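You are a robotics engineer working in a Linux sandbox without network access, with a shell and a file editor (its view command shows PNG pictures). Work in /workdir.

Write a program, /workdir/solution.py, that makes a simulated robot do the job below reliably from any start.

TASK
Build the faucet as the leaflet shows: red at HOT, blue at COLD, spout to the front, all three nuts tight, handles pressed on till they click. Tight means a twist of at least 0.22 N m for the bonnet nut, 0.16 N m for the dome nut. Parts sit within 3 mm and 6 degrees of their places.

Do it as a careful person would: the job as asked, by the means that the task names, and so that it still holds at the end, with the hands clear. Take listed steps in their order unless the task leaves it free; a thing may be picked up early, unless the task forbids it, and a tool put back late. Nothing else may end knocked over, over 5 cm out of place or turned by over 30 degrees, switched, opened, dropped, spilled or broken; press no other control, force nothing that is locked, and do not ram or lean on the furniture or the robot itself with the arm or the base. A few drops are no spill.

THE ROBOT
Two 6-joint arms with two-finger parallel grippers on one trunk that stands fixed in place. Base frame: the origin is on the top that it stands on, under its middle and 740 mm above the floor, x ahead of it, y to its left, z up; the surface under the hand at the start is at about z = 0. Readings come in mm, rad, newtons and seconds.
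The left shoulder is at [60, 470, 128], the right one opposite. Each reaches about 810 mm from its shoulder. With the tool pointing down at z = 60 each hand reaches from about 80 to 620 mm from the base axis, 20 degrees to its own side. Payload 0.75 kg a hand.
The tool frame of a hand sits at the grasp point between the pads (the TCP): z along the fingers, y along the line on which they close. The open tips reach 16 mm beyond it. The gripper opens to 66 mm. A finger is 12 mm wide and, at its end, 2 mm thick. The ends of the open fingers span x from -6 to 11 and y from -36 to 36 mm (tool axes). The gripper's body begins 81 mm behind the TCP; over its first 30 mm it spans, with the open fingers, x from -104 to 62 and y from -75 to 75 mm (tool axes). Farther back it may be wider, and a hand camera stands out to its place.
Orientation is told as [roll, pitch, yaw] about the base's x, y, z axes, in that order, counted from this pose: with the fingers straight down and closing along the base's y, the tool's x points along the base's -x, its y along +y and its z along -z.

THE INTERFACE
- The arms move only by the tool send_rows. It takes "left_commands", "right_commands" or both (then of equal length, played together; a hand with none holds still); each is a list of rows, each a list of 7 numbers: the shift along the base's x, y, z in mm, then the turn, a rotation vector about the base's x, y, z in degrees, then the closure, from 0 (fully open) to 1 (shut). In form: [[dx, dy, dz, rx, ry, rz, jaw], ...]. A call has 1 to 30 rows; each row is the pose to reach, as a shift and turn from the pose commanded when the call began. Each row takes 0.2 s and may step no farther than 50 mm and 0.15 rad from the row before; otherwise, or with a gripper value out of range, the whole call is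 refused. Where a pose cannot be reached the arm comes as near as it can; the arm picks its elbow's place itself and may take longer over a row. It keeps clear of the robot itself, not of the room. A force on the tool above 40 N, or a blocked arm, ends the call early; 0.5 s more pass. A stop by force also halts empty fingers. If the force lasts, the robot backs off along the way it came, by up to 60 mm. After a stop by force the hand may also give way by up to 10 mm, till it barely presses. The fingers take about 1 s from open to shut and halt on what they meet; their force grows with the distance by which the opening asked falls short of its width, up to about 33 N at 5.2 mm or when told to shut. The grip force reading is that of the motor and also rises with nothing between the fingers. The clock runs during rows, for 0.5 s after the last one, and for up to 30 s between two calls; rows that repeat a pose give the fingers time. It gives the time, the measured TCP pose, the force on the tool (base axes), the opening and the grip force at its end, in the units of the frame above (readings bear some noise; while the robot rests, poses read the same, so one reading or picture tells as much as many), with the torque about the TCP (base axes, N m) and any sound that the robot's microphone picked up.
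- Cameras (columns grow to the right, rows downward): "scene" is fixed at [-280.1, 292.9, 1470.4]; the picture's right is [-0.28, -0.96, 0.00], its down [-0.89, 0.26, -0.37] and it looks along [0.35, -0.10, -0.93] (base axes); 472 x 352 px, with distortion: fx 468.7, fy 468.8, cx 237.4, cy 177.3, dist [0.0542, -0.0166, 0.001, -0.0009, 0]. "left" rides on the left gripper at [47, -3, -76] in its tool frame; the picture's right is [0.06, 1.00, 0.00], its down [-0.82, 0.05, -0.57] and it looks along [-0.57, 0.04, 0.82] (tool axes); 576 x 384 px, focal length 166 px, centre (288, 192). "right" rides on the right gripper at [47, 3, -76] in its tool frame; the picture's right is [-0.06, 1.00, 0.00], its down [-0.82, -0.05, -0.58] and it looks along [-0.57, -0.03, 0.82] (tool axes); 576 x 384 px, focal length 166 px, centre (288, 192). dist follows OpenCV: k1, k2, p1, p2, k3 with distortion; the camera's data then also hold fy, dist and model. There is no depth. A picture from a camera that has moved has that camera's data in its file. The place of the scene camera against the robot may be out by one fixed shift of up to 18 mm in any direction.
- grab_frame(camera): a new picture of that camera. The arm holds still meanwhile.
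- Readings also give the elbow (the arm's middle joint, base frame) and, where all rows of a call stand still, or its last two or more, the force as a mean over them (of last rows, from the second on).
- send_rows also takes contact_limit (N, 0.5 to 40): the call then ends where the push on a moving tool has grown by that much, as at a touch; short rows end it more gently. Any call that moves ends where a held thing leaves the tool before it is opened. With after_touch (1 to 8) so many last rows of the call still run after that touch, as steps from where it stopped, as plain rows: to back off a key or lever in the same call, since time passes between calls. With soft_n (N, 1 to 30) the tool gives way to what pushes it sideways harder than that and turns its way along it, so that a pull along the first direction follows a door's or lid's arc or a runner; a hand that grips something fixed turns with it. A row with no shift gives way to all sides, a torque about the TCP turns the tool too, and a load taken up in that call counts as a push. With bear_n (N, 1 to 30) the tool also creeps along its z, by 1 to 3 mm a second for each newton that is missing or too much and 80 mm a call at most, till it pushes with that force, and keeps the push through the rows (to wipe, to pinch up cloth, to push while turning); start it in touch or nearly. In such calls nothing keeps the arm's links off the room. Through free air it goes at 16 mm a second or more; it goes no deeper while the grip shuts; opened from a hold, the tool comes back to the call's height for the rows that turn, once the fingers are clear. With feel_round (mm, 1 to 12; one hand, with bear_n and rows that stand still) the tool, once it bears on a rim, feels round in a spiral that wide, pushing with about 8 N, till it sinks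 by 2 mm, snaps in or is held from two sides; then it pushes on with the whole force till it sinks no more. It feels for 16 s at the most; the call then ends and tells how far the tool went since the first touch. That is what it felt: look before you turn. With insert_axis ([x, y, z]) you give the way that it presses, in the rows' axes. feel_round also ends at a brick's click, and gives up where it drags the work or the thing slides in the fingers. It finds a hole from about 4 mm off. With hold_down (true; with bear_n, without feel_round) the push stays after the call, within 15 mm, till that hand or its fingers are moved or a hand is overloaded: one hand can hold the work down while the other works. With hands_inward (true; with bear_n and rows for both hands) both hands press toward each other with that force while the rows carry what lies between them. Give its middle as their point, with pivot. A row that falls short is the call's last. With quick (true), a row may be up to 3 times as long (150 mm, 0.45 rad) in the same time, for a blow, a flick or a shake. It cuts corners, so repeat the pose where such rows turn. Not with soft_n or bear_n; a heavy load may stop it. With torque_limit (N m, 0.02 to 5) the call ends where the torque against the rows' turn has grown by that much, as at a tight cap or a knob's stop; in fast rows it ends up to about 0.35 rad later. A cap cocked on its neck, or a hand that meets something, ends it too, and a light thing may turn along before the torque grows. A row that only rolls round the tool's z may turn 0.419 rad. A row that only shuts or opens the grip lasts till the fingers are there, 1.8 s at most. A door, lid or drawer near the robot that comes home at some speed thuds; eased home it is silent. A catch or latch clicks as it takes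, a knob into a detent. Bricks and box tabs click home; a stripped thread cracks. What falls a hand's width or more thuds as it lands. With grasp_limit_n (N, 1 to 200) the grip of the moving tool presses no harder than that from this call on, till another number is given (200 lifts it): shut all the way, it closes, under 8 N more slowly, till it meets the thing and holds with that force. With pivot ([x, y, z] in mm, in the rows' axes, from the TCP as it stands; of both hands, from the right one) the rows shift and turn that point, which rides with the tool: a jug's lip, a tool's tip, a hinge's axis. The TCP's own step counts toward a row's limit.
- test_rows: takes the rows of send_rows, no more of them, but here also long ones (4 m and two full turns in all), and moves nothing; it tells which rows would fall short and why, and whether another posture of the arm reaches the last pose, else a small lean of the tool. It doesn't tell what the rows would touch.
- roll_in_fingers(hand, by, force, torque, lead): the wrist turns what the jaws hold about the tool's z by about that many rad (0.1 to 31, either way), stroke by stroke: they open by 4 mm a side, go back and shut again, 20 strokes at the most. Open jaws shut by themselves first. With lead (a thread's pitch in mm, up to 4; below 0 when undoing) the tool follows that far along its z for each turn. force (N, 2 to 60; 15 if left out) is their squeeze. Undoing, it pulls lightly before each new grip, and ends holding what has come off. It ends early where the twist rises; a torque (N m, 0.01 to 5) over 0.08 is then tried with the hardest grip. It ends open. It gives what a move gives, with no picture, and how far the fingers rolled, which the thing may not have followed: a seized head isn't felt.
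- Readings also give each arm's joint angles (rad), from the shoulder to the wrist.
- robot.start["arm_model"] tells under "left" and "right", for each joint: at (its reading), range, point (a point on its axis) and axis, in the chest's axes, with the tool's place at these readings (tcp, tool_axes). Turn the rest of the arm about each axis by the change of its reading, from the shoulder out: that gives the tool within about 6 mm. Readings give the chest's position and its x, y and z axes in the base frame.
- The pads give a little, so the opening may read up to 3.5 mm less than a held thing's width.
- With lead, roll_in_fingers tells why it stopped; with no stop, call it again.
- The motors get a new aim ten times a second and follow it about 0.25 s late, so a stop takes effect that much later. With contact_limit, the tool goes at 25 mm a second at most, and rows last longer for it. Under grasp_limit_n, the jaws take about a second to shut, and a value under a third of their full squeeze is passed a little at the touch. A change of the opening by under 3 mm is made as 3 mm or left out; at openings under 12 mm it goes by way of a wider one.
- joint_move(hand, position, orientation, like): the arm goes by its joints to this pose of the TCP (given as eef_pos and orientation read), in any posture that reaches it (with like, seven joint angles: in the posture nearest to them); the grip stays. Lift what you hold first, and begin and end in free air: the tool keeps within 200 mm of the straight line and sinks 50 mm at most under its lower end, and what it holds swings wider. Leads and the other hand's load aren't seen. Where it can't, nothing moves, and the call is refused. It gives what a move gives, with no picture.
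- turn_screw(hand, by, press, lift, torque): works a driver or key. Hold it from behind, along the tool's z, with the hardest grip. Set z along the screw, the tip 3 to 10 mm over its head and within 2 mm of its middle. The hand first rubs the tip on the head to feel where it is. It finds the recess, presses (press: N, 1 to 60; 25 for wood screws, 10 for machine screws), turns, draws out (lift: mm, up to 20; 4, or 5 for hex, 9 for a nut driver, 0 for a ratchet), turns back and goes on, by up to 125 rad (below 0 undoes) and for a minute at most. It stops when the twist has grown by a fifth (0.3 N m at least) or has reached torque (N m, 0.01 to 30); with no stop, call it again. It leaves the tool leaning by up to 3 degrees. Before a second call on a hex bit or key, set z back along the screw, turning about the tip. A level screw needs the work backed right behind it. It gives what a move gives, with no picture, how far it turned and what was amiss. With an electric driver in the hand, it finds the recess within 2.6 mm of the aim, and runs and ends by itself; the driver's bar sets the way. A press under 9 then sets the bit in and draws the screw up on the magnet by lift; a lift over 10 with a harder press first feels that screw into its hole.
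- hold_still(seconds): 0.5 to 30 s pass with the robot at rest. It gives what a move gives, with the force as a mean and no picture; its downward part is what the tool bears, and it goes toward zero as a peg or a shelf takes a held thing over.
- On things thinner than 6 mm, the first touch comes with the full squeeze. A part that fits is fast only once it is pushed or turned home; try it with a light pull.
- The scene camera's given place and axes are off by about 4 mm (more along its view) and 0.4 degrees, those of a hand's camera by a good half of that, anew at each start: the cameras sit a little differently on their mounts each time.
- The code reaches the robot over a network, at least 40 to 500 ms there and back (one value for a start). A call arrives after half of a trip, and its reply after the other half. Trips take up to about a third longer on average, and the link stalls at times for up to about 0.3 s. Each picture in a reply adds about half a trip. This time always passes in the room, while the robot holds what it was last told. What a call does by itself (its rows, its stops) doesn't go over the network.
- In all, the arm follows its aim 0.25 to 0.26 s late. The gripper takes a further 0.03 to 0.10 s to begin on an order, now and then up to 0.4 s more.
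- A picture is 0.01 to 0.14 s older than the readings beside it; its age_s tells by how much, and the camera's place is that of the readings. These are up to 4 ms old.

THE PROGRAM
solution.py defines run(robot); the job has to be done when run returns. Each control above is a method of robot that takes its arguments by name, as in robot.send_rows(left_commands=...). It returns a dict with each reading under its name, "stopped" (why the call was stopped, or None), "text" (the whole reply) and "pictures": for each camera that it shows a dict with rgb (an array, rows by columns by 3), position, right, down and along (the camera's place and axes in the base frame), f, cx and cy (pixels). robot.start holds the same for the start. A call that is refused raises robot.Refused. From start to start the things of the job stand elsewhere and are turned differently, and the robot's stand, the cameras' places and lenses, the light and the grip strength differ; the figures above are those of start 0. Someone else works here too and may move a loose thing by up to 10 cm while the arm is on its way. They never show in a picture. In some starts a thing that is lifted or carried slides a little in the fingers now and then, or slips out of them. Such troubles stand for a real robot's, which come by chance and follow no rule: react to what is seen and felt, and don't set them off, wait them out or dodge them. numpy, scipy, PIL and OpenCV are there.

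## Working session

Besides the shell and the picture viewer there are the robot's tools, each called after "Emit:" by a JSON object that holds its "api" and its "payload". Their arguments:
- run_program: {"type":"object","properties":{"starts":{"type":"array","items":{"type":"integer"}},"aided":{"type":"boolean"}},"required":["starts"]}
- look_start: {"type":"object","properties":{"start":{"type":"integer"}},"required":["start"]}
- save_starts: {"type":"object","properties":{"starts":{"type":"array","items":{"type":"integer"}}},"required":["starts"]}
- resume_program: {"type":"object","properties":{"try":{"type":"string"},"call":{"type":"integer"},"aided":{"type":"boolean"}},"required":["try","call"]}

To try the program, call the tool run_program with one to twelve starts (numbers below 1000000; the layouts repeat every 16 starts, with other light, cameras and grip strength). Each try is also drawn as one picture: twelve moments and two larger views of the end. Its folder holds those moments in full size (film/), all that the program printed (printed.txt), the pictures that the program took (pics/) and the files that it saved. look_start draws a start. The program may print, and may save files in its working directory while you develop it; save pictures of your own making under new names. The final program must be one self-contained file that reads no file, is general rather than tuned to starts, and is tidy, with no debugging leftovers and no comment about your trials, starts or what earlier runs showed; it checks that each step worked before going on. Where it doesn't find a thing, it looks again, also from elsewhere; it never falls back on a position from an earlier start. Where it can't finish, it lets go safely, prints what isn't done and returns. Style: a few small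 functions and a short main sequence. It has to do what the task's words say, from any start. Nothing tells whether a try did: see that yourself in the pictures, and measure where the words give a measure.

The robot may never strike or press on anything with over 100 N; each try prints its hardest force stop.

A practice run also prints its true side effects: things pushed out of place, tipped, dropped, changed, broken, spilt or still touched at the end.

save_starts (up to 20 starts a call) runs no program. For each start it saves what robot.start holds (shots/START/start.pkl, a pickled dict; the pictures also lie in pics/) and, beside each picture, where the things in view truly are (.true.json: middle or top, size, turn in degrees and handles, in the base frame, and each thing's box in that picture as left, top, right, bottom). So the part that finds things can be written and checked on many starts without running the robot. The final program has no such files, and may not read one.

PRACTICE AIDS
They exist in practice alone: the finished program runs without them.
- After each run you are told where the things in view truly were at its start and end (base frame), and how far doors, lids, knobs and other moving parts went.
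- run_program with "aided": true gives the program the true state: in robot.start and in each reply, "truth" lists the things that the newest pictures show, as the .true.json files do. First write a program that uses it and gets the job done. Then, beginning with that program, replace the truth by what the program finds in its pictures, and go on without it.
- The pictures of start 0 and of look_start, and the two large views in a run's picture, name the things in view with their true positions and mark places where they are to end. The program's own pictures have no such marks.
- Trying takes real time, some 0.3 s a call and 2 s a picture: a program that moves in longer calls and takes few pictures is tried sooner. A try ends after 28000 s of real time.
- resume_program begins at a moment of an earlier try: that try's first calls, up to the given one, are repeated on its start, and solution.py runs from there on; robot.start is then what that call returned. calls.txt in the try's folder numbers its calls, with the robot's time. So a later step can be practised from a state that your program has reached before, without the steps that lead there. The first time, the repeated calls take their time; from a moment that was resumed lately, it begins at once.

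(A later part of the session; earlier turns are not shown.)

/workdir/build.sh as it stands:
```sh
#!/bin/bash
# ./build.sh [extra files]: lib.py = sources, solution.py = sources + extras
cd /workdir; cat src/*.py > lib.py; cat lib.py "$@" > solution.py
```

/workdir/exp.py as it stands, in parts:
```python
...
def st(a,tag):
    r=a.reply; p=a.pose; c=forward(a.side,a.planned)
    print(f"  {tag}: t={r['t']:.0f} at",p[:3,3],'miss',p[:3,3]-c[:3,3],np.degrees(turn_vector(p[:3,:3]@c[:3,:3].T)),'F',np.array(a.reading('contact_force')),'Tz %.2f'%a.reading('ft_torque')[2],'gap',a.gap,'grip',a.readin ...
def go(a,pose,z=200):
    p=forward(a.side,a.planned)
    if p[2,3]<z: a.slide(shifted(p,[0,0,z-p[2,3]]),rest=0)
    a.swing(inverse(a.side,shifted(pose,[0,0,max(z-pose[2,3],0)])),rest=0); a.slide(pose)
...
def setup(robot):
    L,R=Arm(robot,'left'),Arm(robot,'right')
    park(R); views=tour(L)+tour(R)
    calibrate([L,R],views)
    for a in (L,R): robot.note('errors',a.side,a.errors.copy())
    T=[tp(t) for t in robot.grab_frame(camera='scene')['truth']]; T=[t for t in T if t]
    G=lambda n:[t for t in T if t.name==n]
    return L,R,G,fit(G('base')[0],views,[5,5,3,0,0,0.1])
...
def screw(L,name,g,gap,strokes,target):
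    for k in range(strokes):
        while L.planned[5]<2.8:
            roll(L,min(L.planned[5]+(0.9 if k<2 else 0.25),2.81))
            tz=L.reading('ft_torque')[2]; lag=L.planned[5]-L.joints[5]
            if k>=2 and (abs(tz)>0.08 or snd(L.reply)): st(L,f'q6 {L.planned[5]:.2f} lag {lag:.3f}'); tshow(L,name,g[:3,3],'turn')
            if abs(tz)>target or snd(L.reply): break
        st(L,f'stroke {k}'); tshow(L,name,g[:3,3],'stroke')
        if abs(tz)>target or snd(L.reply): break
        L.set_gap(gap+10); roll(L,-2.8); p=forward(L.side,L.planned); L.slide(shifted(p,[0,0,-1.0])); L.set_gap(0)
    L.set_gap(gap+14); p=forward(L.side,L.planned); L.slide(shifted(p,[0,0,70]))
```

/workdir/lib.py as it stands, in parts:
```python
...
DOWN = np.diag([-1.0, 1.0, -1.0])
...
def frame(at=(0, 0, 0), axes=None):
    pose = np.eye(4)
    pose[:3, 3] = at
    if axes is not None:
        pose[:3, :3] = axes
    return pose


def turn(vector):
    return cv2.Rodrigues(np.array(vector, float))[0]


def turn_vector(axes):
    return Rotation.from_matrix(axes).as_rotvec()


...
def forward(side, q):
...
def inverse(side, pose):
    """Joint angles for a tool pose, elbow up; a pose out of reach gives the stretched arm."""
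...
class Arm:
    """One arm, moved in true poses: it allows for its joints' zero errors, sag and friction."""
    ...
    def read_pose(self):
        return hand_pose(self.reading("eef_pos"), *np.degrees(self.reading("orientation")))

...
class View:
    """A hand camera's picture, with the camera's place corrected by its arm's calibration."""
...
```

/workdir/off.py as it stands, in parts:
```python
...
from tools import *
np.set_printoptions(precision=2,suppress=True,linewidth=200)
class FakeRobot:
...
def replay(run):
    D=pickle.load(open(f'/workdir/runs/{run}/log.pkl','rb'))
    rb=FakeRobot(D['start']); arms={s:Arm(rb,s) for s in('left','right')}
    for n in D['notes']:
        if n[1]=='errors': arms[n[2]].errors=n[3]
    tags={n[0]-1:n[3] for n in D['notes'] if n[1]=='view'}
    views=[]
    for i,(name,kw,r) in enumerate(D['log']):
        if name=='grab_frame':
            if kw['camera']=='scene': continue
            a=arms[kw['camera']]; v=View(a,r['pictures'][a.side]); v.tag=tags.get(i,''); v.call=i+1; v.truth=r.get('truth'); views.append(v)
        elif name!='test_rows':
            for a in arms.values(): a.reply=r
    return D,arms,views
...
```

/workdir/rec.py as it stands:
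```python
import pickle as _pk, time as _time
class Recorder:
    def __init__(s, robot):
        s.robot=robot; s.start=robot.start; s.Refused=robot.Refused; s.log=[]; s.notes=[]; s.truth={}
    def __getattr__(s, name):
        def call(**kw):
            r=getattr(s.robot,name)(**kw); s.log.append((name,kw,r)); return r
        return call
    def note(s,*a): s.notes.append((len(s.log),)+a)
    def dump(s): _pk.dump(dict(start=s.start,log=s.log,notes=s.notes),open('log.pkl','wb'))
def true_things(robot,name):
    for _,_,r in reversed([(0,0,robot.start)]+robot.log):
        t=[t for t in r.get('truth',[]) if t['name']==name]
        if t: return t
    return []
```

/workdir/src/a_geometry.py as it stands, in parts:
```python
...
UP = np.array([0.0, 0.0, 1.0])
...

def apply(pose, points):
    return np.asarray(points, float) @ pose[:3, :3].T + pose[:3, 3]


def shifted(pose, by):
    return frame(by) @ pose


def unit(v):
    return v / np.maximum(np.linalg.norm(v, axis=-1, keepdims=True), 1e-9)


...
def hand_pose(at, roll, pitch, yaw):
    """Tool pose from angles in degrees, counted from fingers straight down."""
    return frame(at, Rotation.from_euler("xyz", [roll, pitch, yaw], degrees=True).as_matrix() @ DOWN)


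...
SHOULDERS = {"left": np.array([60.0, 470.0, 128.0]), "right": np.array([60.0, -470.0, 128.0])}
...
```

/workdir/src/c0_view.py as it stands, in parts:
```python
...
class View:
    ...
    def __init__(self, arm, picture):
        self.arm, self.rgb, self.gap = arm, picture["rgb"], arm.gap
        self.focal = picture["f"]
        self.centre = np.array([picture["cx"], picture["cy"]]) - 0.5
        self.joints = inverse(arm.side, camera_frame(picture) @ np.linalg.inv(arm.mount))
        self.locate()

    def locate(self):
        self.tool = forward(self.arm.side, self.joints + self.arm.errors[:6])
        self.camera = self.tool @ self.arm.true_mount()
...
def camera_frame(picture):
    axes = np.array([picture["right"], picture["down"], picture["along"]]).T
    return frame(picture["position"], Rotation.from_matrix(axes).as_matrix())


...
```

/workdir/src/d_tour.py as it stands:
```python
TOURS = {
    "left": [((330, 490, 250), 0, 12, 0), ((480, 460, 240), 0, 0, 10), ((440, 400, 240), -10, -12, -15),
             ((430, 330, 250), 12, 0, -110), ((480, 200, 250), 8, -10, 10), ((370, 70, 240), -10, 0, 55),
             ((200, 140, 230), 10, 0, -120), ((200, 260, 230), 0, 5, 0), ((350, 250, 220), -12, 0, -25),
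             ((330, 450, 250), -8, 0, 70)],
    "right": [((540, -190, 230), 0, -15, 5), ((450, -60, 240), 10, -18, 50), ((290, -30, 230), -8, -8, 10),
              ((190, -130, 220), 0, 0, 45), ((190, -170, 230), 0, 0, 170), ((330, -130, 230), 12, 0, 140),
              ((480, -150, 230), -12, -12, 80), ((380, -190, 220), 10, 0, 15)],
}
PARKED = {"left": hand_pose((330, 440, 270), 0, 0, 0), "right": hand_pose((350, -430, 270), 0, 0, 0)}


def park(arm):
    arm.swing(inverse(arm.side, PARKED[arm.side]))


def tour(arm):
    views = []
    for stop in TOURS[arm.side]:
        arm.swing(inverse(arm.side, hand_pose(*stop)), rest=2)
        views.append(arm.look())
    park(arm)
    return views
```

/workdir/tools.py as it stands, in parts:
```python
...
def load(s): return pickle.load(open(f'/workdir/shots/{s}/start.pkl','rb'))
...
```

```bash
cd /workdir
cat > /tmp/a.py <<'E'
from off import *
def series(run,side='left'):
    D=pickle.load(open(f'/workdir/runs/{run}/log.pkl','rb'))
    a=Arm(FakeRobot(D['start']),side); cmd=a.command.copy(); out=[]
    for i,(n,kw,r) in enumerate(D['log']):
        if n=='send_rows' and f'{side}_commands' in kw:
            us=[inverse(side,frame(cmd[:3,3]+row[:3],turn(np.radians(row[3:6]))@cmd[:3,:3])) for row in kw[f'{side}_commands']]
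            a.reply=r; cmd=forward(side,us[-1])
            j=np.array(r[f'{side}_joint angles'])
            out.append(dict(i=i,us=np.array(us),q=inverse(side,a.read_pose()),j=j,F=np.array(r[f'{side}_contact_force']),T=np.array(r[f'{side}_ft_torque']),cam=None,gap=a.gap))
            if r['stopped']: cmd=a.read_pose()
        elif n=='grab_frame' and kw['camera']==side and out: out[-1]['cam']=View(a,r['pictures'][side]).joints
    return out
if __name__=='__main__':
    S=series('011_start5')
    print(S[5]['q'],S[5]['j'])
    C=[s for s in S if s['cam'] is not None]
    J=lambda s:s['j'][[0,1,3,4,5,6]]*[-1,1,1,-1,1,-1]
    d1=np.array([s['q']-s['cam'] for s in C])*1e3; d2=np.array([J(s)-s['cam'] for s in C])*1e3
    print(d1.mean(0),d1.std(0)); print(d2.mean(0),d2.std(0)); print((d1-d2).std(0))
    for k in range(40,75):
        s,p=S[k],S[k-1]; print(s['i'],len(s['us']),'du',(s['us'][-1]-p['us'][-1])*1e3,'dq',(J(s)-J(p))*1e3,'q-u',(J(s)-d2.mean(0)/1e3-s['us'][-1])*1e3)
E
cp /tmp/a.py fr.py; sed -i 's/^np.set_printoptions(precision=2/np.set_printoptions(precision=1/' off.py; ./py fr.py
```

```text
[-0.9  0.5  0.9  0.1  1.6 -1.9] [ 0.9  0.5  0.   0.9 -0.1  1.6  1.9]
[ 0.  -0.3  0.   0.9  0.7 -0.9] [1.  1.7 2.6 1.4 2.  1.3]
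[ 0.1 -0.2 -0.4  0.8  0.9 -0.1] [1.1 1.9 2.9 1.8 2.7 1.5]
[0.6 0.8 1.4 1.  1.5 0.9]
72 2 du [-0.   1.7 -0.4  0.  -6.6  0. ] dq [0. 0. 0. 0. 0. 0.] q-u [ -2.1 -10.8  14.8   1.9   4.9  -4.9]
73 2 du [ 0.   2.4 -1.  -5.5 -1.1  0. ] dq [ 0.  4.  0. -3. -2.  0.] q-u [-2.1 -9.2 15.9  4.5  4.1 -4.9]
74 2 du [ 0.   0.6 -1.5  7.1  5.3  0. ] dq [ 0.  0. -2.  0.  0.  0.] q-u [-2.1 -9.8 15.4 -2.7 -1.2 -4.9]
75 9 du [ -0.   22.6  46.6   0.9 -64.1  -2.3] dq [  0.  21.  37.   8. -61.  -3.] q-u [ -2.1 -11.4   5.8   4.4   1.9  -5.6]
76 5 du [  0.    8.3  11.1   0.4 -19.3  -0.8] dq [  0.   5.   5.   2. -12.   0.] q-u [ -2.1 -14.7  -0.3   6.    9.2  -4.8]
77 4 du [  0.    5.7   7.2   0.2 -12.9  -0.5] dq [  0.  -3.   7.   2. -13.   0.] q-u [ -2.1 -23.4  -0.4   7.8   9.1  -4.2]
78 4 du [-0.   4.4  5.3  0.2 -9.7 -0.4] dq [ 0. -2.  4.  0. -5.  0.] q-u [ -2.1 -29.8  -1.7   7.6  13.8  -3.8]
79 2 du [  0.  -39.  -32.7  -2.6  44.6   6.4] dq [  0.   0. -18.  -4.  30.   0.] q-u [ -2.1   9.2  13.    6.2  -0.9 -10.2]
80 2 du [ 0. -0. -0. -0.  0.  0.] dq [ 0.  0.  0. -3. -2. 10.] q-u [-2.1  9.2 13.   3.2 -2.9 -0.2]
81 4 du [   0.   -55.9 -109.1   -6.5  164.9    8.6] dq [  -2.  -60. -103.    0.  162.   -1.] q-u [-4.1  5.2 19.1  9.6 -5.8 -9.8]
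83 3 du [  -0.   -28.9 -135.8   -1.2  164.7    5.8] dq [   0.  -26. -138.   -2.  164.    8.] q-u [-4.1  8.1 16.9  8.8 -6.4 -7.6]
84 5 du [-398.1   36.7  -18.5  -33.7   30.9 -401.5] dq [-405.   19.  -19.  -33.   37. -403.] q-u [-11.   -9.6  16.3   9.5  -0.4  -9.1]
85 6 du [   0.   116.   295.4    0.  -406.5    0. ] dq [   2.  110.  288.    0. -401.   -2.] q-u [ -9.  -15.6   8.9   9.5   5.1 -11.1]
86 2 du [ 0.  0. -0. -0.  0.  0.] dq [ 0.  0.  2.  2. -4.  0.] q-u [ -9.  -15.6  10.9  11.5   1.1 -11.1]
88 3 du [  9.3  49.6  49.4   0.  -99.1   9.7] dq [  9.  53.  47.   0. -98.  11.] q-u [ -9.2 -12.3   8.5  11.5   2.1  -9.7]
89 2 du [ -0.   15.1  10.1   0.  -25.2  -0. ] dq [  0.  15.  12.  -2. -28.   0.] q-u [ -9.2 -12.4  10.4   9.5  -0.6  -9.7]
90 2 du [  0.    1.1 -10.2  -2.7   7.5   0. ] dq [ 1.  0.  2.  0.  2. -2.] q-u [ -8.2 -13.5  22.7  12.2  -6.1 -11.7]
91 2 du [-5.4  0.7 -4.6 -2.2  1.8  0. ] dq [-3.  0. -5.  0.  2. -7.] q-u [ -5.8 -14.1  22.2  14.4  -5.9 -18.7]
92 2 du [ 7.6  0.  -1.7 -3.9  0.   6.5] dq [ 0.  2. -6.  0.  5.  0.] q-u [-13.4 -12.1  18.   18.3  -0.9 -25.2]
93 2 du [  2.1 -17.   11.   -2.3  -7.9   4. ] dq [ 5.  0.  0. -5. -5. 12.] q-u [-10.4   4.8   7.   15.7   2.  -17.3]
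94 2 du [-7.  -1.6  3.7  5.5 -0.  -9.8] dq [ 0.  0.  6.  0. -2. -1.] q-u [-3.4  6.5  9.3 10.2  0.  -8.5]
95 2 du [ 0. -0.  0. -0.  0.  0.] dq [-2.  0.  0.  0.  0. -4.] q-u [ -5.4   6.5   9.3  10.2   0.  -12.5]
96 4 du [   0.  -111.8 -122.3   -0.   229.1    0. ] dq [  -1. -105. -119.    2.  231.   -2.] q-u [ -6.4  13.3  12.6  12.2   1.9 -14.5]
97 4 du [   0.   -68.9 -199.2   -0.   268.1    0. ] dq [   0.  -68. -197.   -2.  265.    2.] q-u [ -6.4  14.2  14.8  10.2  -1.2 -12.5]
98 6 du [  92.1  582.8 -831.2   -8.7  269.3   92.1] dq [  94.  562. -820.  -11.  260.  103.] q-u [ -4.5  -6.6  26.1   7.9 -10.4  -1.6]
99 3 du [  -0.   -36.3  198.6    0.1 -179.3    0.5] dq [   0.  -12.  190.   -1. -175.    0.] q-u [-4.5 17.7 17.4  6.8 -6.1 -2. ]
100 2 du [ -9.9  -9.1 -15.8  12.7  12.3 -19.7] dq [ -9.  -7. -11.  14.  13. -17.] q-u [-3.5 19.8 22.3  8.1 -5.4  0.6]
101 2 du [ 5.4 -4.7  8.3 -6.6 -7.2  0. ] dq [ 2. -2.  0. -2. -4. -4.] q-u [-6.9 22.4 13.9 12.7 -2.1 -3.4]
102 2 du [ 0.5 -2.6  1.1 -1.5  5.2  0. ] dq [ 0. -5.  4.  0. -2.  0.] q-u [-7.4 20.  16.8 14.2 -9.3 -3.4]
103 2 du [-0.  16.9 -9.  -1.   0.  -0. ] dq [ 0. -2. -2. -2.  2.  0.] q-u [-7.4  1.1 23.8 13.1 -7.3 -3.4]
104 2 du [ 0.7  2.8 -1.  -0.   0.   8.1] dq [ 0.  0.  0.  0. -2.  0.] q-u [ -8.1  -1.7  24.8  13.1  -9.3 -11.5]
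106 2 du [-22.9 -30.2  92.1  42.  -89.9 -26.9] dq [-19.  -3.  77.  35. -85. -17.] q-u [-4.3 25.5  9.7  6.1 -4.4 -1.6]
107 2 du [7.6 0.  3.2 1.2 6.8 0. ] dq [ 5. -3.  5.  2.  5. -4.] q-u [-6.8 22.5 11.6  7.  -6.2 -5.6]
108 2 du [ -6.8  17.9 -10.4  -0.    0.    0. ] dq [-2.  0.  0. -2. -2.  2.] q-u [-2.   4.5 22.   5.  -8.2 -3.6]
109 2 du [-0.9  2.9 -2.5  0.  -0.  -0. ] dq [-3.  0. -5.  2.  2. -3.] q-u [-4.1  1.7 19.5  7.  -6.2 -6.6]
```

```bash
cd /workdir; cat > /tmp/a.py <<'E'
from fr import *
np.set_printoptions(precision=2)
for run in ('011_start5','007_start5'):
    S=series(run); C=[s for s in S if s['cam'] is not None]
    d=np.array([np.r_[forward('left',s['q'])[:3,3]-forward('left',s['cam'])[:3,3],1e3*turn_vector(forward('left',s['q'])[:3,:3]@forward('left',s['cam'])[:3,:3].T)] for s in C])
    print(d.mean(0),d.std(0),np.median(np.abs(d-np.median(d,0)),0)*1.48)
    c=np.array([s['cam'] for s in C]); k=2*np.pi/4096
    print('quant',np.abs(np.exp(2j*np.pi*c/k).mean(0)))
    j=np.array([s['j'] for s in S])[:,[0,1,3,4,5,6]]; print('quant j',np.abs(np.exp(2j*np.pi*j/k).mean(0)))
    j=np.array([s['q'] for s in S]); print('quant q',np.abs(np.exp(2j*np.pi*j/k).mean(0)))
print(d[:20])
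E
./py /tmp/a.py
```

```text
[-0.02  0.23  0.13  0.9  -0.37  0.72] [0.3  0.34 0.17 1.01 1.41 0.76] [0.33 0.41 0.18 1.01 1.52 0.61]
quant [0.13 0.05 0.19 0.03 0.09 0.07]
quant j [0.1  0.08 0.04 0.1  0.05 0.05]
quant q [0.07 0.03 0.05 0.04 0.06 0.07]
[-0.18  0.11  0.08  1.03  0.22  0.37] [0.47 0.29 0.19 1.37 0.93 1.02] [0.57 0.36 0.15 1.68 0.95 0.71]
quant [0.2  0.17 0.07 0.13 0.21 0.3 ]
quant j [0.05 0.04 0.06 0.07 0.1  0.17]
quant q [0.03 0.04 0.09 0.09 0.17 0.06]
[[ 0.42  0.14 -0.11  0.47  0.88 -0.98]
 [-0.46  0.35  0.15  1.43  1.32  0.53]
 [-1.04  0.27  0.32  1.74 -0.69  2.  ]
 [ 0.16 -0.05  0.02  0.85  0.74  1.05]
 [ 0.08 -0.2   0.22 -0.53 -0.53 -0.2 ]
 [ 0.08  0.47  0.31 -0.34 -0.47 -0.58]
 [-0.45  0.1   0.32  1.78  0.53  0.66]
 [ 0.26  0.75  0.12 -0.87 -1.41  0.38]
 [-0.61 -0.07 -0.31 -0.48  0.7  -0.62]
 [-1.19 -0.26  0.01 -0.18  1.05 -1.33]
 [-0.93 -0.16  0.07 -0.54  0.59 -2.09]
 [-0.91 -0.03  0.02  0.55  0.04 -0.54]
 [-0.83  0.16  0.07  0.39  0.64  0.55]
 [ 0.27 -0.17  0.25  0.31  0.74  0.51]
 [-0.51  0.07 -0.01  3.5  -0.68  0.65]
 [ 0.05 -0.48 -0.61  2.21  0.36  0.05]
 [-0.59  0.43  0.07  1.51  0.9   0.16]
 [ 0.02 -0.03  0.22  0.31  0.16 -0.11]
 [-0.4   0.42  0.09  3.2  -0.58  0.65]
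 [-0.16 -0.17 -0.06  1.74  0.6   0.01]]
```

```bash
cd /workdir; cat > src/b_arm.py <<'E'
# --------------------------------------------------------------------- arm

OPEN = 66.0
SAG = np.array([0.0, 5.0, 9.0, 2.0, 0.0, 0.0]) * 1e-3
FRICTION = np.array([3.3, 12.0, 5.5, 3.0, 3.0, 3.5]) * 1e-3
DEADBAND = np.array([0.6, 1.0, 0.8, 1.2, 1.2, 3.0]) * 1e-3


class Arm:
    """One arm, moved in true poses: it allows for its joints' zero errors, sag and friction."""

    def __init__(self, robot, side):
        self.robot, self.side, self.reply = robot, side, robot.start
        self.errors = np.zeros(12)
        self.mount = np.linalg.inv(self.read_pose()) @ camera_frame(robot.start["pictures"][side])
        self.sag, self.friction = SAG.copy(), FRICTION.copy()
        self.closure = 0.0
        self.resume_from_here()

    def reading(self, name):
        return self.reply[f"{self.side}_{name}"]

    def read_pose(self):
        return hand_pose(self.reading("eef_pos"), *np.degrees(self.reading("orientation")))

    def true_mount(self):
        return frame(self.errors[6:9]) @ self.mount @ frame(axes=turn(self.errors[9:]))

    @property
    def gap(self):
        return self.reading("finger_gap")

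    @property
    def joints(self):
        return self.measured + self.errors[:6]

    @property
    def pose(self):
        return forward(self.side, self.joints)

    @property
    def planned(self):
        return self.aim + self.errors[:6]

    @property
    def goal(self):
        return forward(self.side, self.planned)

    def look(self):
        view = View(self, self.robot.grab_frame(camera=self.side)["pictures"][self.side])
        self.measured = view.joints
        return view

    def resume_from_here(self):
        self.measured = self.aim = self.order = inverse(self.side, self.read_pose())
        self.way = np.zeros(6)

    def send(self, orders, **options):
        """Plays joint orders as rows. Returns why the robot stopped, or None."""
        start = forward(self.side, self.order)
        poses = [forward(self.side, order) for order in orders]
        rows = [[*(pose[:3, 3] - start[:3, 3]), *np.degrees(turn_vector(pose[:3, :3] @ start[:3, :3].T)), self.closure]
                for pose in poses]
        self.reply = self.robot.send_rows(**{f"{self.side}_commands": rows}, **options)
        self.order, self.measured = orders[-1], inverse(self.side, self.read_pose())
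        if self.reply["stopped"]:
            self.resume_from_here()
        return self.reply["stopped"]

    def follow(self, path, rest=1, firm=True, **options):
        """Runs through true joint vectors. A firm arm leads each moving joint by its friction."""
        orders, reached = [self.order], self.measured
        for q in path:
            self.aim = q - self.errors[:6]
            moving = (np.abs(self.aim - reached) > DEADBAND) | (not firm)
            self.way = np.where(moving, np.sign(self.aim - reached) * firm, self.way)
            reached = np.where(moving, self.aim, reached)
            order = np.where(moving, self.aim - self.sag + self.way * self.friction, orders[-1])
            count = int(rows_between(forward(self.side, orders[-1]), forward(self.side, order)) / 1.35) + 1
            orders += list(np.linspace(orders[-1], order, count + 1)[1:])
        orders = orders[1:] + orders[-1:] * rest
        while orders:
            start, count = forward(self.side, self.order), 1
            while count < min(30, len(orders)) and angle_between(forward(self.side, orders[count]), start) < 2.9:
                count += 1
            stop = self.send(orders[:count], **options)
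            if stop:
                return stop
            orders = orders[count:]
        return None

    def swing(self, q, **options):
        """Goes to a posture by turning all joints evenly."""
        return self.follow(joint_path(self.side, self.planned, q), **options)

    def slide(self, pose, step=25.0, **options):
        """Goes to a pose along a straight line."""
        return self.follow(straight_path(self.side, self.goal, pose, step), **options)

    def learn(self):
        """Takes the joints' present lag, in free air, as a lesson on their sag and friction."""
        surprise = (self.measured - self.order - self.sag + self.way * self.friction) * np.abs(self.way)
        self.sag = self.sag + 0.55 * surprise
        self.friction = np.clip(self.friction - 0.35 * surprise * self.way, 0.3 * FRICTION, 2 * FRICTION)

    def settle(self, tolerance=0.7, rounds=4):
        """Nudges the joints until the tool rests where it was sent."""
        for _ in range(rounds):
            self.learn()
            miss = self.goal[:3, 3] - self.pose[:3, 3]
            if np.linalg.norm(miss * [1, 1, 0.5]) < tolerance:
                break
            self.follow([self.planned])

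    def set_gap(self, gap, **options):
        self.closure = float(np.clip(1 - gap / OPEN, 0, 1))
        self.send([self.order] * 2, **options)


def angle_between(a, b):
    return np.linalg.norm(turn_vector(a[:3, :3] @ b[:3, :3].T))


def rows_between(a, b):
    return max(np.linalg.norm(a[:3, 3] - b[:3, 3]) / 35, angle_between(a, b) / 0.105)


def joint_path(side, start, end):
    """Postures from start to end, close enough together to be rows."""
    poses = [forward(side, q) for q in np.linspace(start, end, 9)]
    return list(np.linspace(start, end, int(8 * max(map(rows_between, poses, poses[1:]))) + 2)[1:])


def straight_path(side, start, end, step):
    shift, spin = end[:3, 3] - start[:3, 3], turn_vector(end[:3, :3] @ start[:3, :3].T)
    count = int(max(np.linalg.norm(shift) / step, np.linalg.norm(spin) / 0.1)) + 1
    return [inverse(side, frame(start[:3, 3] + t * shift, turn(t * spin) @ start[:3, :3]))
            for t in np.arange(1, count + 1) / count]


E
python - <<'E'
p='/workdir/src/c0_view.py'
s=open(p).read()
s=s.replace('''        self.joints = inverse(arm.side, camera_frame(picture) @ np.linalg.inv(arm.mount))
        self.locate()

    def locate(self):
''','''        self.reported, self.read_pose = camera_frame(picture), arm.read_pose()
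        self.locate()

    def locate(self):
        self.joints = inverse(self.arm.side, self.reported @ np.linalg.inv(self.arm.mount))
''')
open(p,'w').write(s)
p='/workdir/src/d_tour.py'
s=open(p).read()
s=s.replace('''    park(arm)
    return views
''','''    park(arm)
    arm.mount = mean_frame([np.linalg.inv(view.read_pose) @ view.reported for view in views])
    return views
''')
open(p,'w').write(s)
p='/workdir/src/a_geometry.py'
s=open(p).read()
s=s.replace('''def apply(pose''','''def mean_frame(poses):
    poses = np.array(poses)
    return frame(poses[:, :3, 3].mean(0), Rotation.from_matrix(poses[:, :3, :3]).mean().as_matrix())


def apply(pose''')
open(p,'w').write(s)
p='/workdir/off.py'
s=open(p).read()
s=s.replace("        if n[1]=='errors': arms[n[2]].errors=n[3]\n","        if n[1]=='errors':\n            arms[n[2]].errors=n[3]\n            if len(n)>4: arms[n[2]].mount=n[4]\n")
open(p,'w').write(s)
E
sed -i "s/robot.note('errors',a.side,a.errors.copy())/robot.note('errors',a.side,a.errors.copy(),a.mount.copy())/; s/forward(a.side,a.planned)/a.goal/g; s/forward(L.side,L.planned)/L.goal/g" exp.py
cat > e1.py <<'E'
def main(robot):
    L=Arm(robot,'left'); rng=np.random.default_rng(0)
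    def miss():
        L.look(); d=L.pose[:3,3]-L.goal[:3,3]; r=unit((L.goal[:3,3]-SHOULDERS['left'])*[1,1,0]); return '%5.1f%5.1f%5.1f|'%(d@r,d@np.cross(UP,r),d[2])
    tour(L)
    for k in range(12):
        g=hand_pose([rng.uniform(200,400),rng.uniform(50,350),160],0,0,rng.uniform(-90,60))
        go(L,shifted(g,[0,0,30]),240); s=miss(); L.learn()
        L.slide(shifted(g,[0,0,8]),step=10); s+=miss()
        for i in range(3): L.learn(); L.follow([L.planned]); s+=miss()
        L.learn()
        L.slide(g,step=3); s+=' down'+miss(); L.learn()
        L.slide(shifted(g,[0,0,-10]),step=3); s+=miss(); L.learn()
        print(s,(L.sag*1e3).round(),(L.friction*1e3).round())
E
./build.sh rec.py exp.py e1.py; ./py -c "import solution"
```

```text
(no output)
```

Emit:
{"api": "run_program", "payload": {"starts": [5]}}

```text
start 5: the program ran to its end; ended at 223 s after 213 calls; force stops 0; side effects: none; picture: runs/012_start5/film.png
truly, at the start (base frame, mm): faucet base middle [356.0, 152.0, 63.0], turned -91.0 degrees; hot cartridge middle [184.0, 266.0, 24.0], turned 94.0 degrees; bell cover middle [173.0, 156.0, 14.0], turned 169.0 degrees; cold cartridge middle [244.0, 155.0, 24.0], turned 130.0 degrees; bell cover middle [244.0, 30.0, 14.0], turned 87.0 degrees; bearing ring middle [261.0, 405.0, 22.0], turned -80.0 degrees; swivel spout middle [346.0, 495.0, 57.0], turned -80.0 degrees; bonnet nut middle [159.0, -28.0, 8.0], turned 38.0 degrees; hot handle middle [444.0, -181.0, 13.0], turned -80.0 degrees; bonnet nut middle [257.0, -77.0, 8.0], turned -70.0 degrees; cold handle middle [338.0, -92.0, 13.0], turned -37.0 degrees; dome nut middle [539.0, -80.0, 11.0], turned -83.0 degrees; small-parts cup middle [389.0, -380.0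, 50.0], turned -92.0 degrees; mesh lid middle [409.0, -473.0, 13.0], turned -87.0 degrees; slotted lid middle [409.0, -563.0, 13.0], turned -88.0 degrees; cutlery cup middle [249.0, -380.0, 50.0], turned -88.0 degrees
truly, at the end (base frame, mm): faucet base middle [356.0, 152.0, 63.0], turned -91.0 degrees; hot cartridge middle [184.0, 266.0, 24.0], turned 94.0 degrees; bell cover middle [173.0, 156.0, 14.0], turned 169.0 degrees; cold cartridge middle [244.0, 155.0, 24.0], turned 130.0 degrees; bell cover middle [244.0, 30.0, 14.0], turned 87.0 degrees; bearing ring middle [261.0, 405.0, 22.0], turned -80.0 degrees; swivel spout middle [346.0, 495.0, 57.0], turned -80.0 degrees; bonnet nut middle [159.0, -28.0, 8.0], turned 38.0 degrees; hot handle middle [444.0, -181.0, 13.0], turned -80.0 degrees; bonnet nut middle [257.0, -77.0, 8.0], turned -70.0 degrees; cold handle middle [338.0, -92.0, 13.0], turned -37.0 degrees; dome nut middle [539.0, -80.0, 11.0], turned -83.0 degrees; small-parts cup middle [389.0, -380.0, 50.0], turned -92.0 degrees; mesh lid middle [409.0, -473.0, 13.0], turned -87.0 degrees; slotted lid middle [409.0, -563.0, 13.0], turned -88.0 degrees; cutlery cup middle [249.0, -380.0, 50.0], turned -88.0 degrees
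  2.3 -1.2  0.3| -1.0  0.4 -3.5| -0.7  0.2 -2.6|  0.9 -0.6  2.0|  0.1  0.1  0.0| down -0.8 -0.8 -0.6|  0.0  0.4  2.7| [ 2.  9.  6. -7.  2.  7.] [ 1. 13.  8.  1.  4.  1.]
 -1.5  0.1  2.8| -1.4  0.1  0.2|  2.3  0.7  1.1| -0.3 -0.3  3.5|  0.3 -0.8 -0.6| down  0.3  1.4  0.1| -0.8  0.3 -0.2| [-12.   1.   1.  12.  11. -10.] [1. 9. 6. 2. 5. 7.]
  1.6  1.0 -2.3|  0.5  0.0  0.4| -0.5  1.1 -1.1| -1.2 -2.3 -1.3| -0.3  1.8  0.4| down  1.7  0.1  2.4| -0.9 -0.2 -0.6| [-4. -1.  6.  3.  1. -9.] [ 2. 10.  4.  1.  1.  6.]
  0.9  0.9  0.1| -0.2 -0.9 -0.1| -0.4  3.4 -1.8| -0.1  0.9  1.2|  0.2 -1.0 -1.2| down  0.2 -1.9  1.2| -0.1 -0.1  0.5| [  8.   6.  -1. -15.  11.  13.] [1. 8. 5. 2. 3. 3.]
  1.5 -1.5 -9.9| -0.1 -0.2 -0.9|  0.3  0.4  2.1| -1.2  0.8 -0.5|  0.8 -1.9 -0.2| down -0.2  1.7 -2.3|  0.7 -1.1  0.6| [-5. 12.  9. 11. -0.  2.] [ 1. 12.  4.  1.  1.  7.]
 -0.2 -0.8  4.2| -0.6 -0.7  1.9|  0.1  0.5 -0.7| -1.0 -1.1  4.3|  1.6 -0.0 -0.5| down -0.2  0.5  0.8|  0.1 -0.0  0.4| [-4. -4.  2.  6.  4. -5.] [1. 8. 6. 1. 4. 1.]
  0.7  1.1 -3.2|  0.2  0.1 -0.3| -0.3 -0.3 -0.9|  0.7 -0.1 -0.8|  0.6 -0.8 -1.2| down -0.3 -0.1  0.3| -0.2  0.0  2.0| [  5.   3.   1. -11.   5.   5.] [3. 8. 6. 2. 3. 4.]
 -0.5  0.5  0.7| -0.4  0.3 -0.6| -0.5  0.4 -1.5|  0.1 -0.0  1.7|  0.6 -1.8  1.3| down -0.3 -0.4 -0.8| -0.7  0.6  0.7| [-9. -2.  3.  8.  6. -5.] [2. 8. 4. 2. 1. 7.]
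  0.7  1.0 -0.6| -0.1  0.0 -1.8| -0.6  1.6 -1.2|  1.3  0.3  0.0|  0.3 -1.0 -1.8| down -0.6 -0.6  0.6| -0.0  0.4  0.6| [ -8.  10.  -5.  10.  16. -10.] [1. 8. 6. 1. 4. 1.]
  0.7  0.4 -2.8|  0.8  1.8  2.3| -0.7  0.1 -1.7| -1.8 -0.2 -2.0| -0.2 -0.2 -1.1| down  1.2 -0.3  2.2| -0.7  1.5 -0.2| [-1.  2. 12.  6. -4. -3.] [ 3. 12.  5.  4.  1.  3.]
  1.5 -0.2 -0.2| -0.9  0.1 -1.4|  1.1 -1.3 -0.3|  0.8  2.0  1.1| -0.8 -1.3 -0.7| down -0.1 -0.5  2.0| -0.8 -0.8 -0.1| [ 4.  3. 11. -9. -4.  7.] [ 2. 12.  3.  3.  1.  2.]
 -0.2  0.0  1.5|  0.2  0.1 -0.3| -0.7 -0.1 -1.5| -0.7  0.2 -2.2|  0.1  0.9  0.5| down  0.2  0.2  2.5|  0.4 -0.8  0.0| [ 3.  1. 11. -7. -3.  7.] [ 2. 11.  6.  4.  3.  2.]
```

```bash
cd /workdir; cat > /tmp/a.py <<'E'
from fr import *
for s in range(0,16,3):
    st=load(s); print(st['left_eef_pos'],st['left_orientation'],st['right_eef_pos'],st['right_orientation'])
S=series('012_start5'); C=[s for s in S if s['cam'] is not None][10:]
for k in range(1,43):
    s,p=C[k],C[k-1]; du=(s['us'][-1]-p['us'][-1])*1e3; dq=(s['cam']-p['cam'])*1e3; l=(s['cam']-s['us'][-1])*1e3
    print(k%7,' | '.join('%6.1f%6.1f%6.1f'%(du[j],dq[j],l[j]) if k%7 else ' '*12+'%6.1f'%l[j] for j in range(5)))
E
./py /tmp/a.py
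```

```text
[263.3, 404.7, 290.7] [0.003, 0.007, -0.002] [395.7, -469.7, 203.5] [-0.004, 0.014, 0.0]
[349.9, 479.1, 315.0] [0.0, 0.014, 0.0] [395.7, -469.3, 203.5] [0.0, 0.014, -0.001]
[324.3, 450.5, 286.9] [0.002, 0.012, 0.007] [395.3, -470.8, 203.2] [-0.003, 0.014, 0.004]
[285.4, 417.9, 326.6] [0.004, 0.01, 0.0] [395.5, -469.5, 203.5] [0.0, 0.014, -0.002]
[319.3, 481.7, 277.0] [0.002, 0.014, 0.0] [395.1, -470.2, 203.3] [-0.002, 0.014, 0.002]
[321.2, 466.5, 293.7] [0.002, 0.012, 0.0] [395.1, -470.6, 203.6] [-0.003, 0.014, 0.002]Traceback (most recent call last):
  File "/tmp/a.py", line 4, in <module>
    S=series('012_start5'); C=[s for s in S if s['cam'] is not None][10:]
  File "/workdir/fr.py", line 4, in series
    a=Arm(FakeRobot(D['start']),side); cmd=a.command.copy(); out=[]
                                           ^^^^^^^^^
AttributeError: 'Arm' object has no attribute 'command'
```

```bash
cd /workdir; sed -i 's/cmd=a.command.copy(); out=\[\]/cmd=frame(a.read_pose()[:3,3],DOWN); out=[]/' fr.py; sed -i '2,3d' /tmp/a.py; ./py /tmp/a.py
```

```text
1   -1.8   0.1   4.5 |   29.3  -1.1  -0.7 |   75.1  87.7  -1.8 |    8.7   7.9  -5.5 |  -74.3 -83.0   6.1
2   -1.8  -0.8   5.5 |   -0.1   2.8   2.2 |  -21.6  -7.0  12.8 |    1.2   0.5  -6.3 |   10.3   7.3   3.1
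3   -1.0  -3.4   3.2 |  -30.4  -5.5  27.2 |   -3.8  -7.4   9.2 |    0.9   3.2  -3.9 |   -0.0  -0.2   3.0
4   10.6   6.7  -0.7 |   28.1   4.1   3.2 |   15.2   0.6  -5.3 |  -12.2 -10.7  -2.4 |    1.3   4.3   6.0
5   -9.5  -8.4   0.5 |    2.1   0.5   1.6 |   23.8  28.0  -1.1 |   12.7  13.4  -1.7 |  -29.7 -29.1   6.5
6    6.3   4.3  -1.4 |    6.7   4.9  -0.2 |   22.4  15.6  -8.0 |   -5.5  -3.3   0.5 |  -30.9 -22.7  14.7
0               -7.3 |               -8.6 |               -7.0 |                3.1 |               18.4
1   14.0   9.8 -11.5 |   16.2  14.6 -10.2 |   70.1  71.8  -5.4 |  -14.7 -11.3   6.5 |  -86.8 -85.0  20.2
2    3.3  10.7  -4.1 |    1.9   8.2  -3.9 |  -20.3  -9.6   5.4 |   -3.7  -8.9   1.2 |   -2.8  -4.3  18.7
3  -14.5 -15.5  -5.1 |  -32.9 -20.7   8.3 |   21.0   7.7  -7.9 |   12.5  12.5   1.2 |    0.0  -1.3  17.4
4   12.2   6.2 -11.1 |   30.3  14.4  -7.7 |   -0.1   2.9  -5.0 |  -13.0  -9.7   4.5 |   -0.1  -3.9  13.5
5    4.0  10.1  -4.9 |    6.3   9.0  -4.9 |   20.7  18.1  -7.6 |    0.0  -0.2   4.3 |  -24.6 -22.2  15.9
6   -6.9  -5.8  -3.8 |    6.3   3.3  -7.9 |   29.6  32.7  -4.5 |    0.1   1.1   5.3 |  -38.1 -38.4  15.6
0               -0.3 |               -2.8 |               -2.7 |               -2.7 |                7.5
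1   -8.2  -7.2   0.8 |   12.7  12.8  -2.8 |   53.4  51.2  -4.9 |    9.1   6.8  -5.0 |  -59.7 -56.7  10.5
2   -1.7  -1.4   1.1 |   -0.0  -0.0  -2.8 |    1.3   5.2  -1.0 |    2.0   7.9   0.9 |    0.0  -1.9   8.5
3   -0.0  -1.5  -0.4 |   -0.0  -0.6  -3.4 |   -7.9   1.3   8.3 |  -12.9 -14.7  -0.8 |    3.3   1.9   7.1
4    9.9   7.0  -3.3 |    0.0   0.8  -2.5 |   -4.5  -6.7   6.1 |   10.8   9.3  -2.4 |   -0.0   4.4  11.5
5  -10.3  -5.5   1.4 |    5.8   3.8  -4.6 |   29.1  16.4  -6.6 |    0.0   0.7  -1.6 |  -30.4 -31.4  10.5
6   -0.0  -1.3   0.1 |   10.2   9.5  -5.2 |   30.2  33.7  -3.1 |    0.0   0.6  -1.1 |  -32.8 -32.2  11.1
0                4.9 |               -1.3 |               -8.9 |               -4.9 |               13.1
1   -9.5 -11.5   2.9 |    4.6   5.7  -0.2 |   68.5  67.4  -9.9 |   13.4  12.4  -5.8 |  -79.0 -76.1  16.0
2   12.0  11.6   2.6 |  -14.5  -0.1  14.2 |    1.8   6.2  -5.5 |    1.5  -0.1  -7.5 |   -3.3  -6.6  12.7
3  -13.2  -6.5   9.3 |   -1.5  -0.5  15.2 |  -17.5  -9.9   2.1 |    1.7  -0.2  -9.3 |   10.8  10.9  12.9
4   -3.8  -9.2   3.9 |   -1.0  -0.2  16.0 |   14.9   8.7  -4.1 |    1.8   7.5  -3.6 |   -9.7 -12.7   9.8
5    7.5   4.9   1.3 |   20.0   1.6  -2.4 |   17.8  17.0  -4.9 |  -12.9 -13.9  -4.7 |  -22.7 -21.6  10.9
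6   -0.0   1.3   2.6 |    9.9  11.7  -0.6 |   25.2  21.5  -8.6 |   10.9   7.0  -8.6 |  -32.0 -25.9  17.0
0               -2.0 |               34.5 |               -8.5 |                0.9 |               14.5
1   10.4   6.9  -5.5 |  -28.6 -30.3  32.8 |   93.0  95.9  -5.6 |  -16.4 -11.3   6.0 |  -78.4 -79.8  13.1
2    4.0   2.7  -6.9 |   -0.1  -6.7  26.1 |   -8.1   1.5   3.9 |   -6.1  -3.9   8.1 |    2.7  -4.6   5.8
3    1.2   4.1  -3.9 |   29.5   5.8   2.3 |   -3.8  -1.0   6.7 |   -4.1  -8.8   3.4 |    5.8   9.4   9.3
4  -13.6  -9.5   0.1 |   -0.0   1.2   3.6 |   -2.7  -3.1   6.3 |   12.3  11.1   2.2 |   -7.0  -7.0   9.3
5   13.2  11.6  -1.4 |  -25.9  -2.9  26.5 |   41.3  38.8   3.8 |  -12.8 -11.9   3.1 |  -24.8 -30.8   3.3
6   -7.3  -7.1  -1.2 |   -1.0   0.3  27.8 |   28.4  23.0  -1.6 |    4.7   4.4   2.8 |  -30.8 -26.5   7.5
0                1.0 |               -5.0 |               -5.3 |               -1.7 |               12.7
1   -4.1  -4.9   0.2 |   21.8  16.6 -10.1 |   69.6  68.7  -6.2 |    7.9   6.3  -3.3 |  -81.2 -78.1  15.8
2    2.7   0.2  -2.4 |    5.6   9.3  -6.4 |    1.3   1.3  -6.2 |    1.9   6.2   1.0 |   -3.3  -3.6  15.5
3    0.8  -0.1  -3.4 |  -36.3 -23.2   6.7 |   -0.0   1.6  -4.6 |  -10.1  -8.2   2.9 |   -0.0  -1.2  14.3
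4    1.2   4.5  -0.1 |   37.6  26.5  -4.5 |  -14.0  -4.8   4.6 |    7.4   0.1  -4.4 |   -0.1  -1.2  13.2
5   -4.6   0.2   4.7 |    0.4  -1.3  -6.2 |   35.6  24.0  -7.1 |    3.8   2.4  -5.8 |  -26.2 -23.3  16.1
6   -3.2  -9.3  -1.4 |   10.0   8.8  -7.4 |   28.6  28.5  -7.2 |    1.7   8.7   1.2 |  -38.6 -39.2  15.4
0                3.5 |                0.2 |               -7.4 |               -1.0 |               14.5
```

```bash
cd /workdir; python - <<'E'
p='/workdir/src/b_arm.py'
s=open(p).read()
s=s.replace('''        self.resume_from_here()

    def reading''','''        self.resume_from_here()
        self.order = inverse(side, frame(self.reading("eef_pos"), DOWN))

    def reading''')
open(p,'w').write(s)
E
cat > e1.py <<'E'
def main(robot):
    L=Arm(robot,'left'); rng=np.random.default_rng(0)
    go(L,hand_pose([330,200,190],0,0,0),240)
    np.set_printoptions(precision=0,linewidth=250)
    for j in (0,2,3,4):
        e=np.eye(6)[j]*1e-3; L.look(); q0=L.measured.copy(); u0=L.order.copy(); out=[]
        for k in list(range(1,13))+list(range(11,-1,-1)):
            L.send([u0+1.5*k*e]*2); L.look(); out.append((L.measured-q0)*1e3)
        out=np.array(out); print(j,out[:,j],'others',np.delete(out,j,1).std(0).round(1).tolist())
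    for j in (0,2,4):
      for step in (1,3,8):
        e=np.eye(6)[j]*1e-3; out=[]
        for k in range(8):
            d=1 if k%4<2 else -1
            u0=L.order.copy(); n=24//step; L.send([u0+d*step*i*e for i in list(range(1,n+1))+[n]]); L.look(); out.append((L.measured-L.order)[j]*1e3)
        print('ramp',j,step,np.array(out))
E
./build.sh rec.py exp.py e1.py; ./py -c "import solution"
```

```text
(no output)
```

Emit:
{"api": "run_program", "payload": {"starts": [5]}}

```text
start 5: the program ran to its end; ended at 366 s after 342 calls; force stops 0; side effects: none; picture: runs/013_start5/film.png
truly, at the start (base frame, mm): faucet base middle [356.0, 152.0, 63.0], turned -91.0 degrees; hot cartridge middle [184.0, 266.0, 24.0], turned 94.0 degrees; bell cover middle [173.0, 156.0, 14.0], turned 169.0 degrees; cold cartridge middle [244.0, 155.0, 24.0], turned 130.0 degrees; bell cover middle [244.0, 30.0, 14.0], turned 87.0 degrees; bearing ring middle [261.0, 405.0, 22.0], turned -80.0 degrees; swivel spout middle [346.0, 495.0, 57.0], turned -80.0 degrees; bonnet nut middle [159.0, -28.0, 8.0], turned 38.0 degrees; hot handle middle [444.0, -181.0, 13.0], turned -80.0 degrees; bonnet nut middle [257.0, -77.0, 8.0], turned -70.0 degrees; cold handle middle [338.0, -92.0, 13.0], turned -37.0 degrees; dome nut middle [539.0, -80.0, 11.0], turned -83.0 degrees; small-parts cup middle [389.0, -380.0, 50.0], turned -92.0 degrees; mesh lid middle [409.0, -473.0, 13.0], turned -87.0 degrees; slotted lid middle [409.0, -563.0, 13.0], turned -88.0 degrees; cutlery cup middle [249.0, -380.0, 50.0], turned -88.0 degrees
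truly, at the end (base frame, mm): faucet base middle [356.0, 152.0, 63.0], turned -91.0 degrees; hot cartridge middle [184.0, 266.0, 24.0], turned 94.0 degrees; bell cover middle [173.0, 156.0, 14.0], turned 169.0 degrees; cold cartridge middle [244.0, 155.0, 24.0], turned 130.0 degrees; bell cover middle [244.0, 30.0, 14.0], turned 87.0 degrees; bearing ring middle [261.0, 405.0, 22.0], turned -80.0 degrees; swivel spout middle [346.0, 495.0, 57.0], turned -80.0 degrees; bonnet nut middle [159.0, -28.0, 8.0], turned 38.0 degrees; hot handle middle [444.0, -181.0, 13.0], turned -80.0 degrees; bonnet nut middle [257.0, -77.0, 8.0], turned -70.0 degrees; cold handle middle [338.0, -92.0, 13.0], turned -37.0 degrees; dome nut middle [539.0, -80.0, 11.0], turned -83.0 degrees; small-parts cup middle [389.0, -380.0, 50.0], turned -92.0 degrees; mesh lid middle [409.0, -473.0, 13.0], turned -87.0 degrees; slotted lid middle [409.0, -563.0, 13.0], turned -88.0 degrees; cutlery cup middle [249.0, -380.0, 50.0], turned -88.0 degrees
0 [ 1.  1.  5.  5.  6.  7.  8. 11. 11. 12. 12. 15. 15. 15. 15. 15. 15.  9.  9.  7.  6.  5.  4.  3.] others [2.1, 1.1, 1.4, 1.6, 2.3]
2 [ 0. -0.  0.  1.  1.  1.  3.  8. 11. 12. 11. 12. 12. 13. 13. 12. 11. 11. 11. 10.  5.  4.  3.  3.] others [0.9, 0.4, 0.3, 1.9, 1.1]
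3 [-0. -0. -0.  5.  5.  9.  9.  9.  9.  9.  9. 18. 18. 16. 16. 16. 16. 17.  6.  6.  6.  6.  6.  4.] others [0.7, 0.3, 1.2, 1.6, 0.5]
4 [-0.  0.  0. -0.  3.  3.  4.  4.  4. 10. 11. 11. 11. 11. 11. 12. 12.  5.  5.  4.  4.  4.  4.  5.] others [0.1, 0.4, 1.0, 1.8, 0.2]
ramp 0 1 [-5. -6.  4. -0. -1. -3. -3.  2.]
ramp 0 3 [-4. -1. -0.  2. -0. -6.  5.  3.]
ramp 0 8 [-2. -3.  0.  0. -1. -4.  4.  4.]
ramp 2 1 [-5. -2.  8.  9.  4.  0.  6.  7.]
ramp 2 3 [-3. -6.  6.  6. -2. -3.  8.  7.]
ramp 2 8 [-3.  2. 12.  5. -5.  0.  8.  7.]
ramp 4 1 [ 9.  6.  8. 14.  4.  7. 12. 12.]
ramp 4 3 [ 6. 11. 18. 15.  3.  5.  7. 14.]
ramp 4 8 [10.  3. 11. 12.  3.  6.  7. 14.]
```

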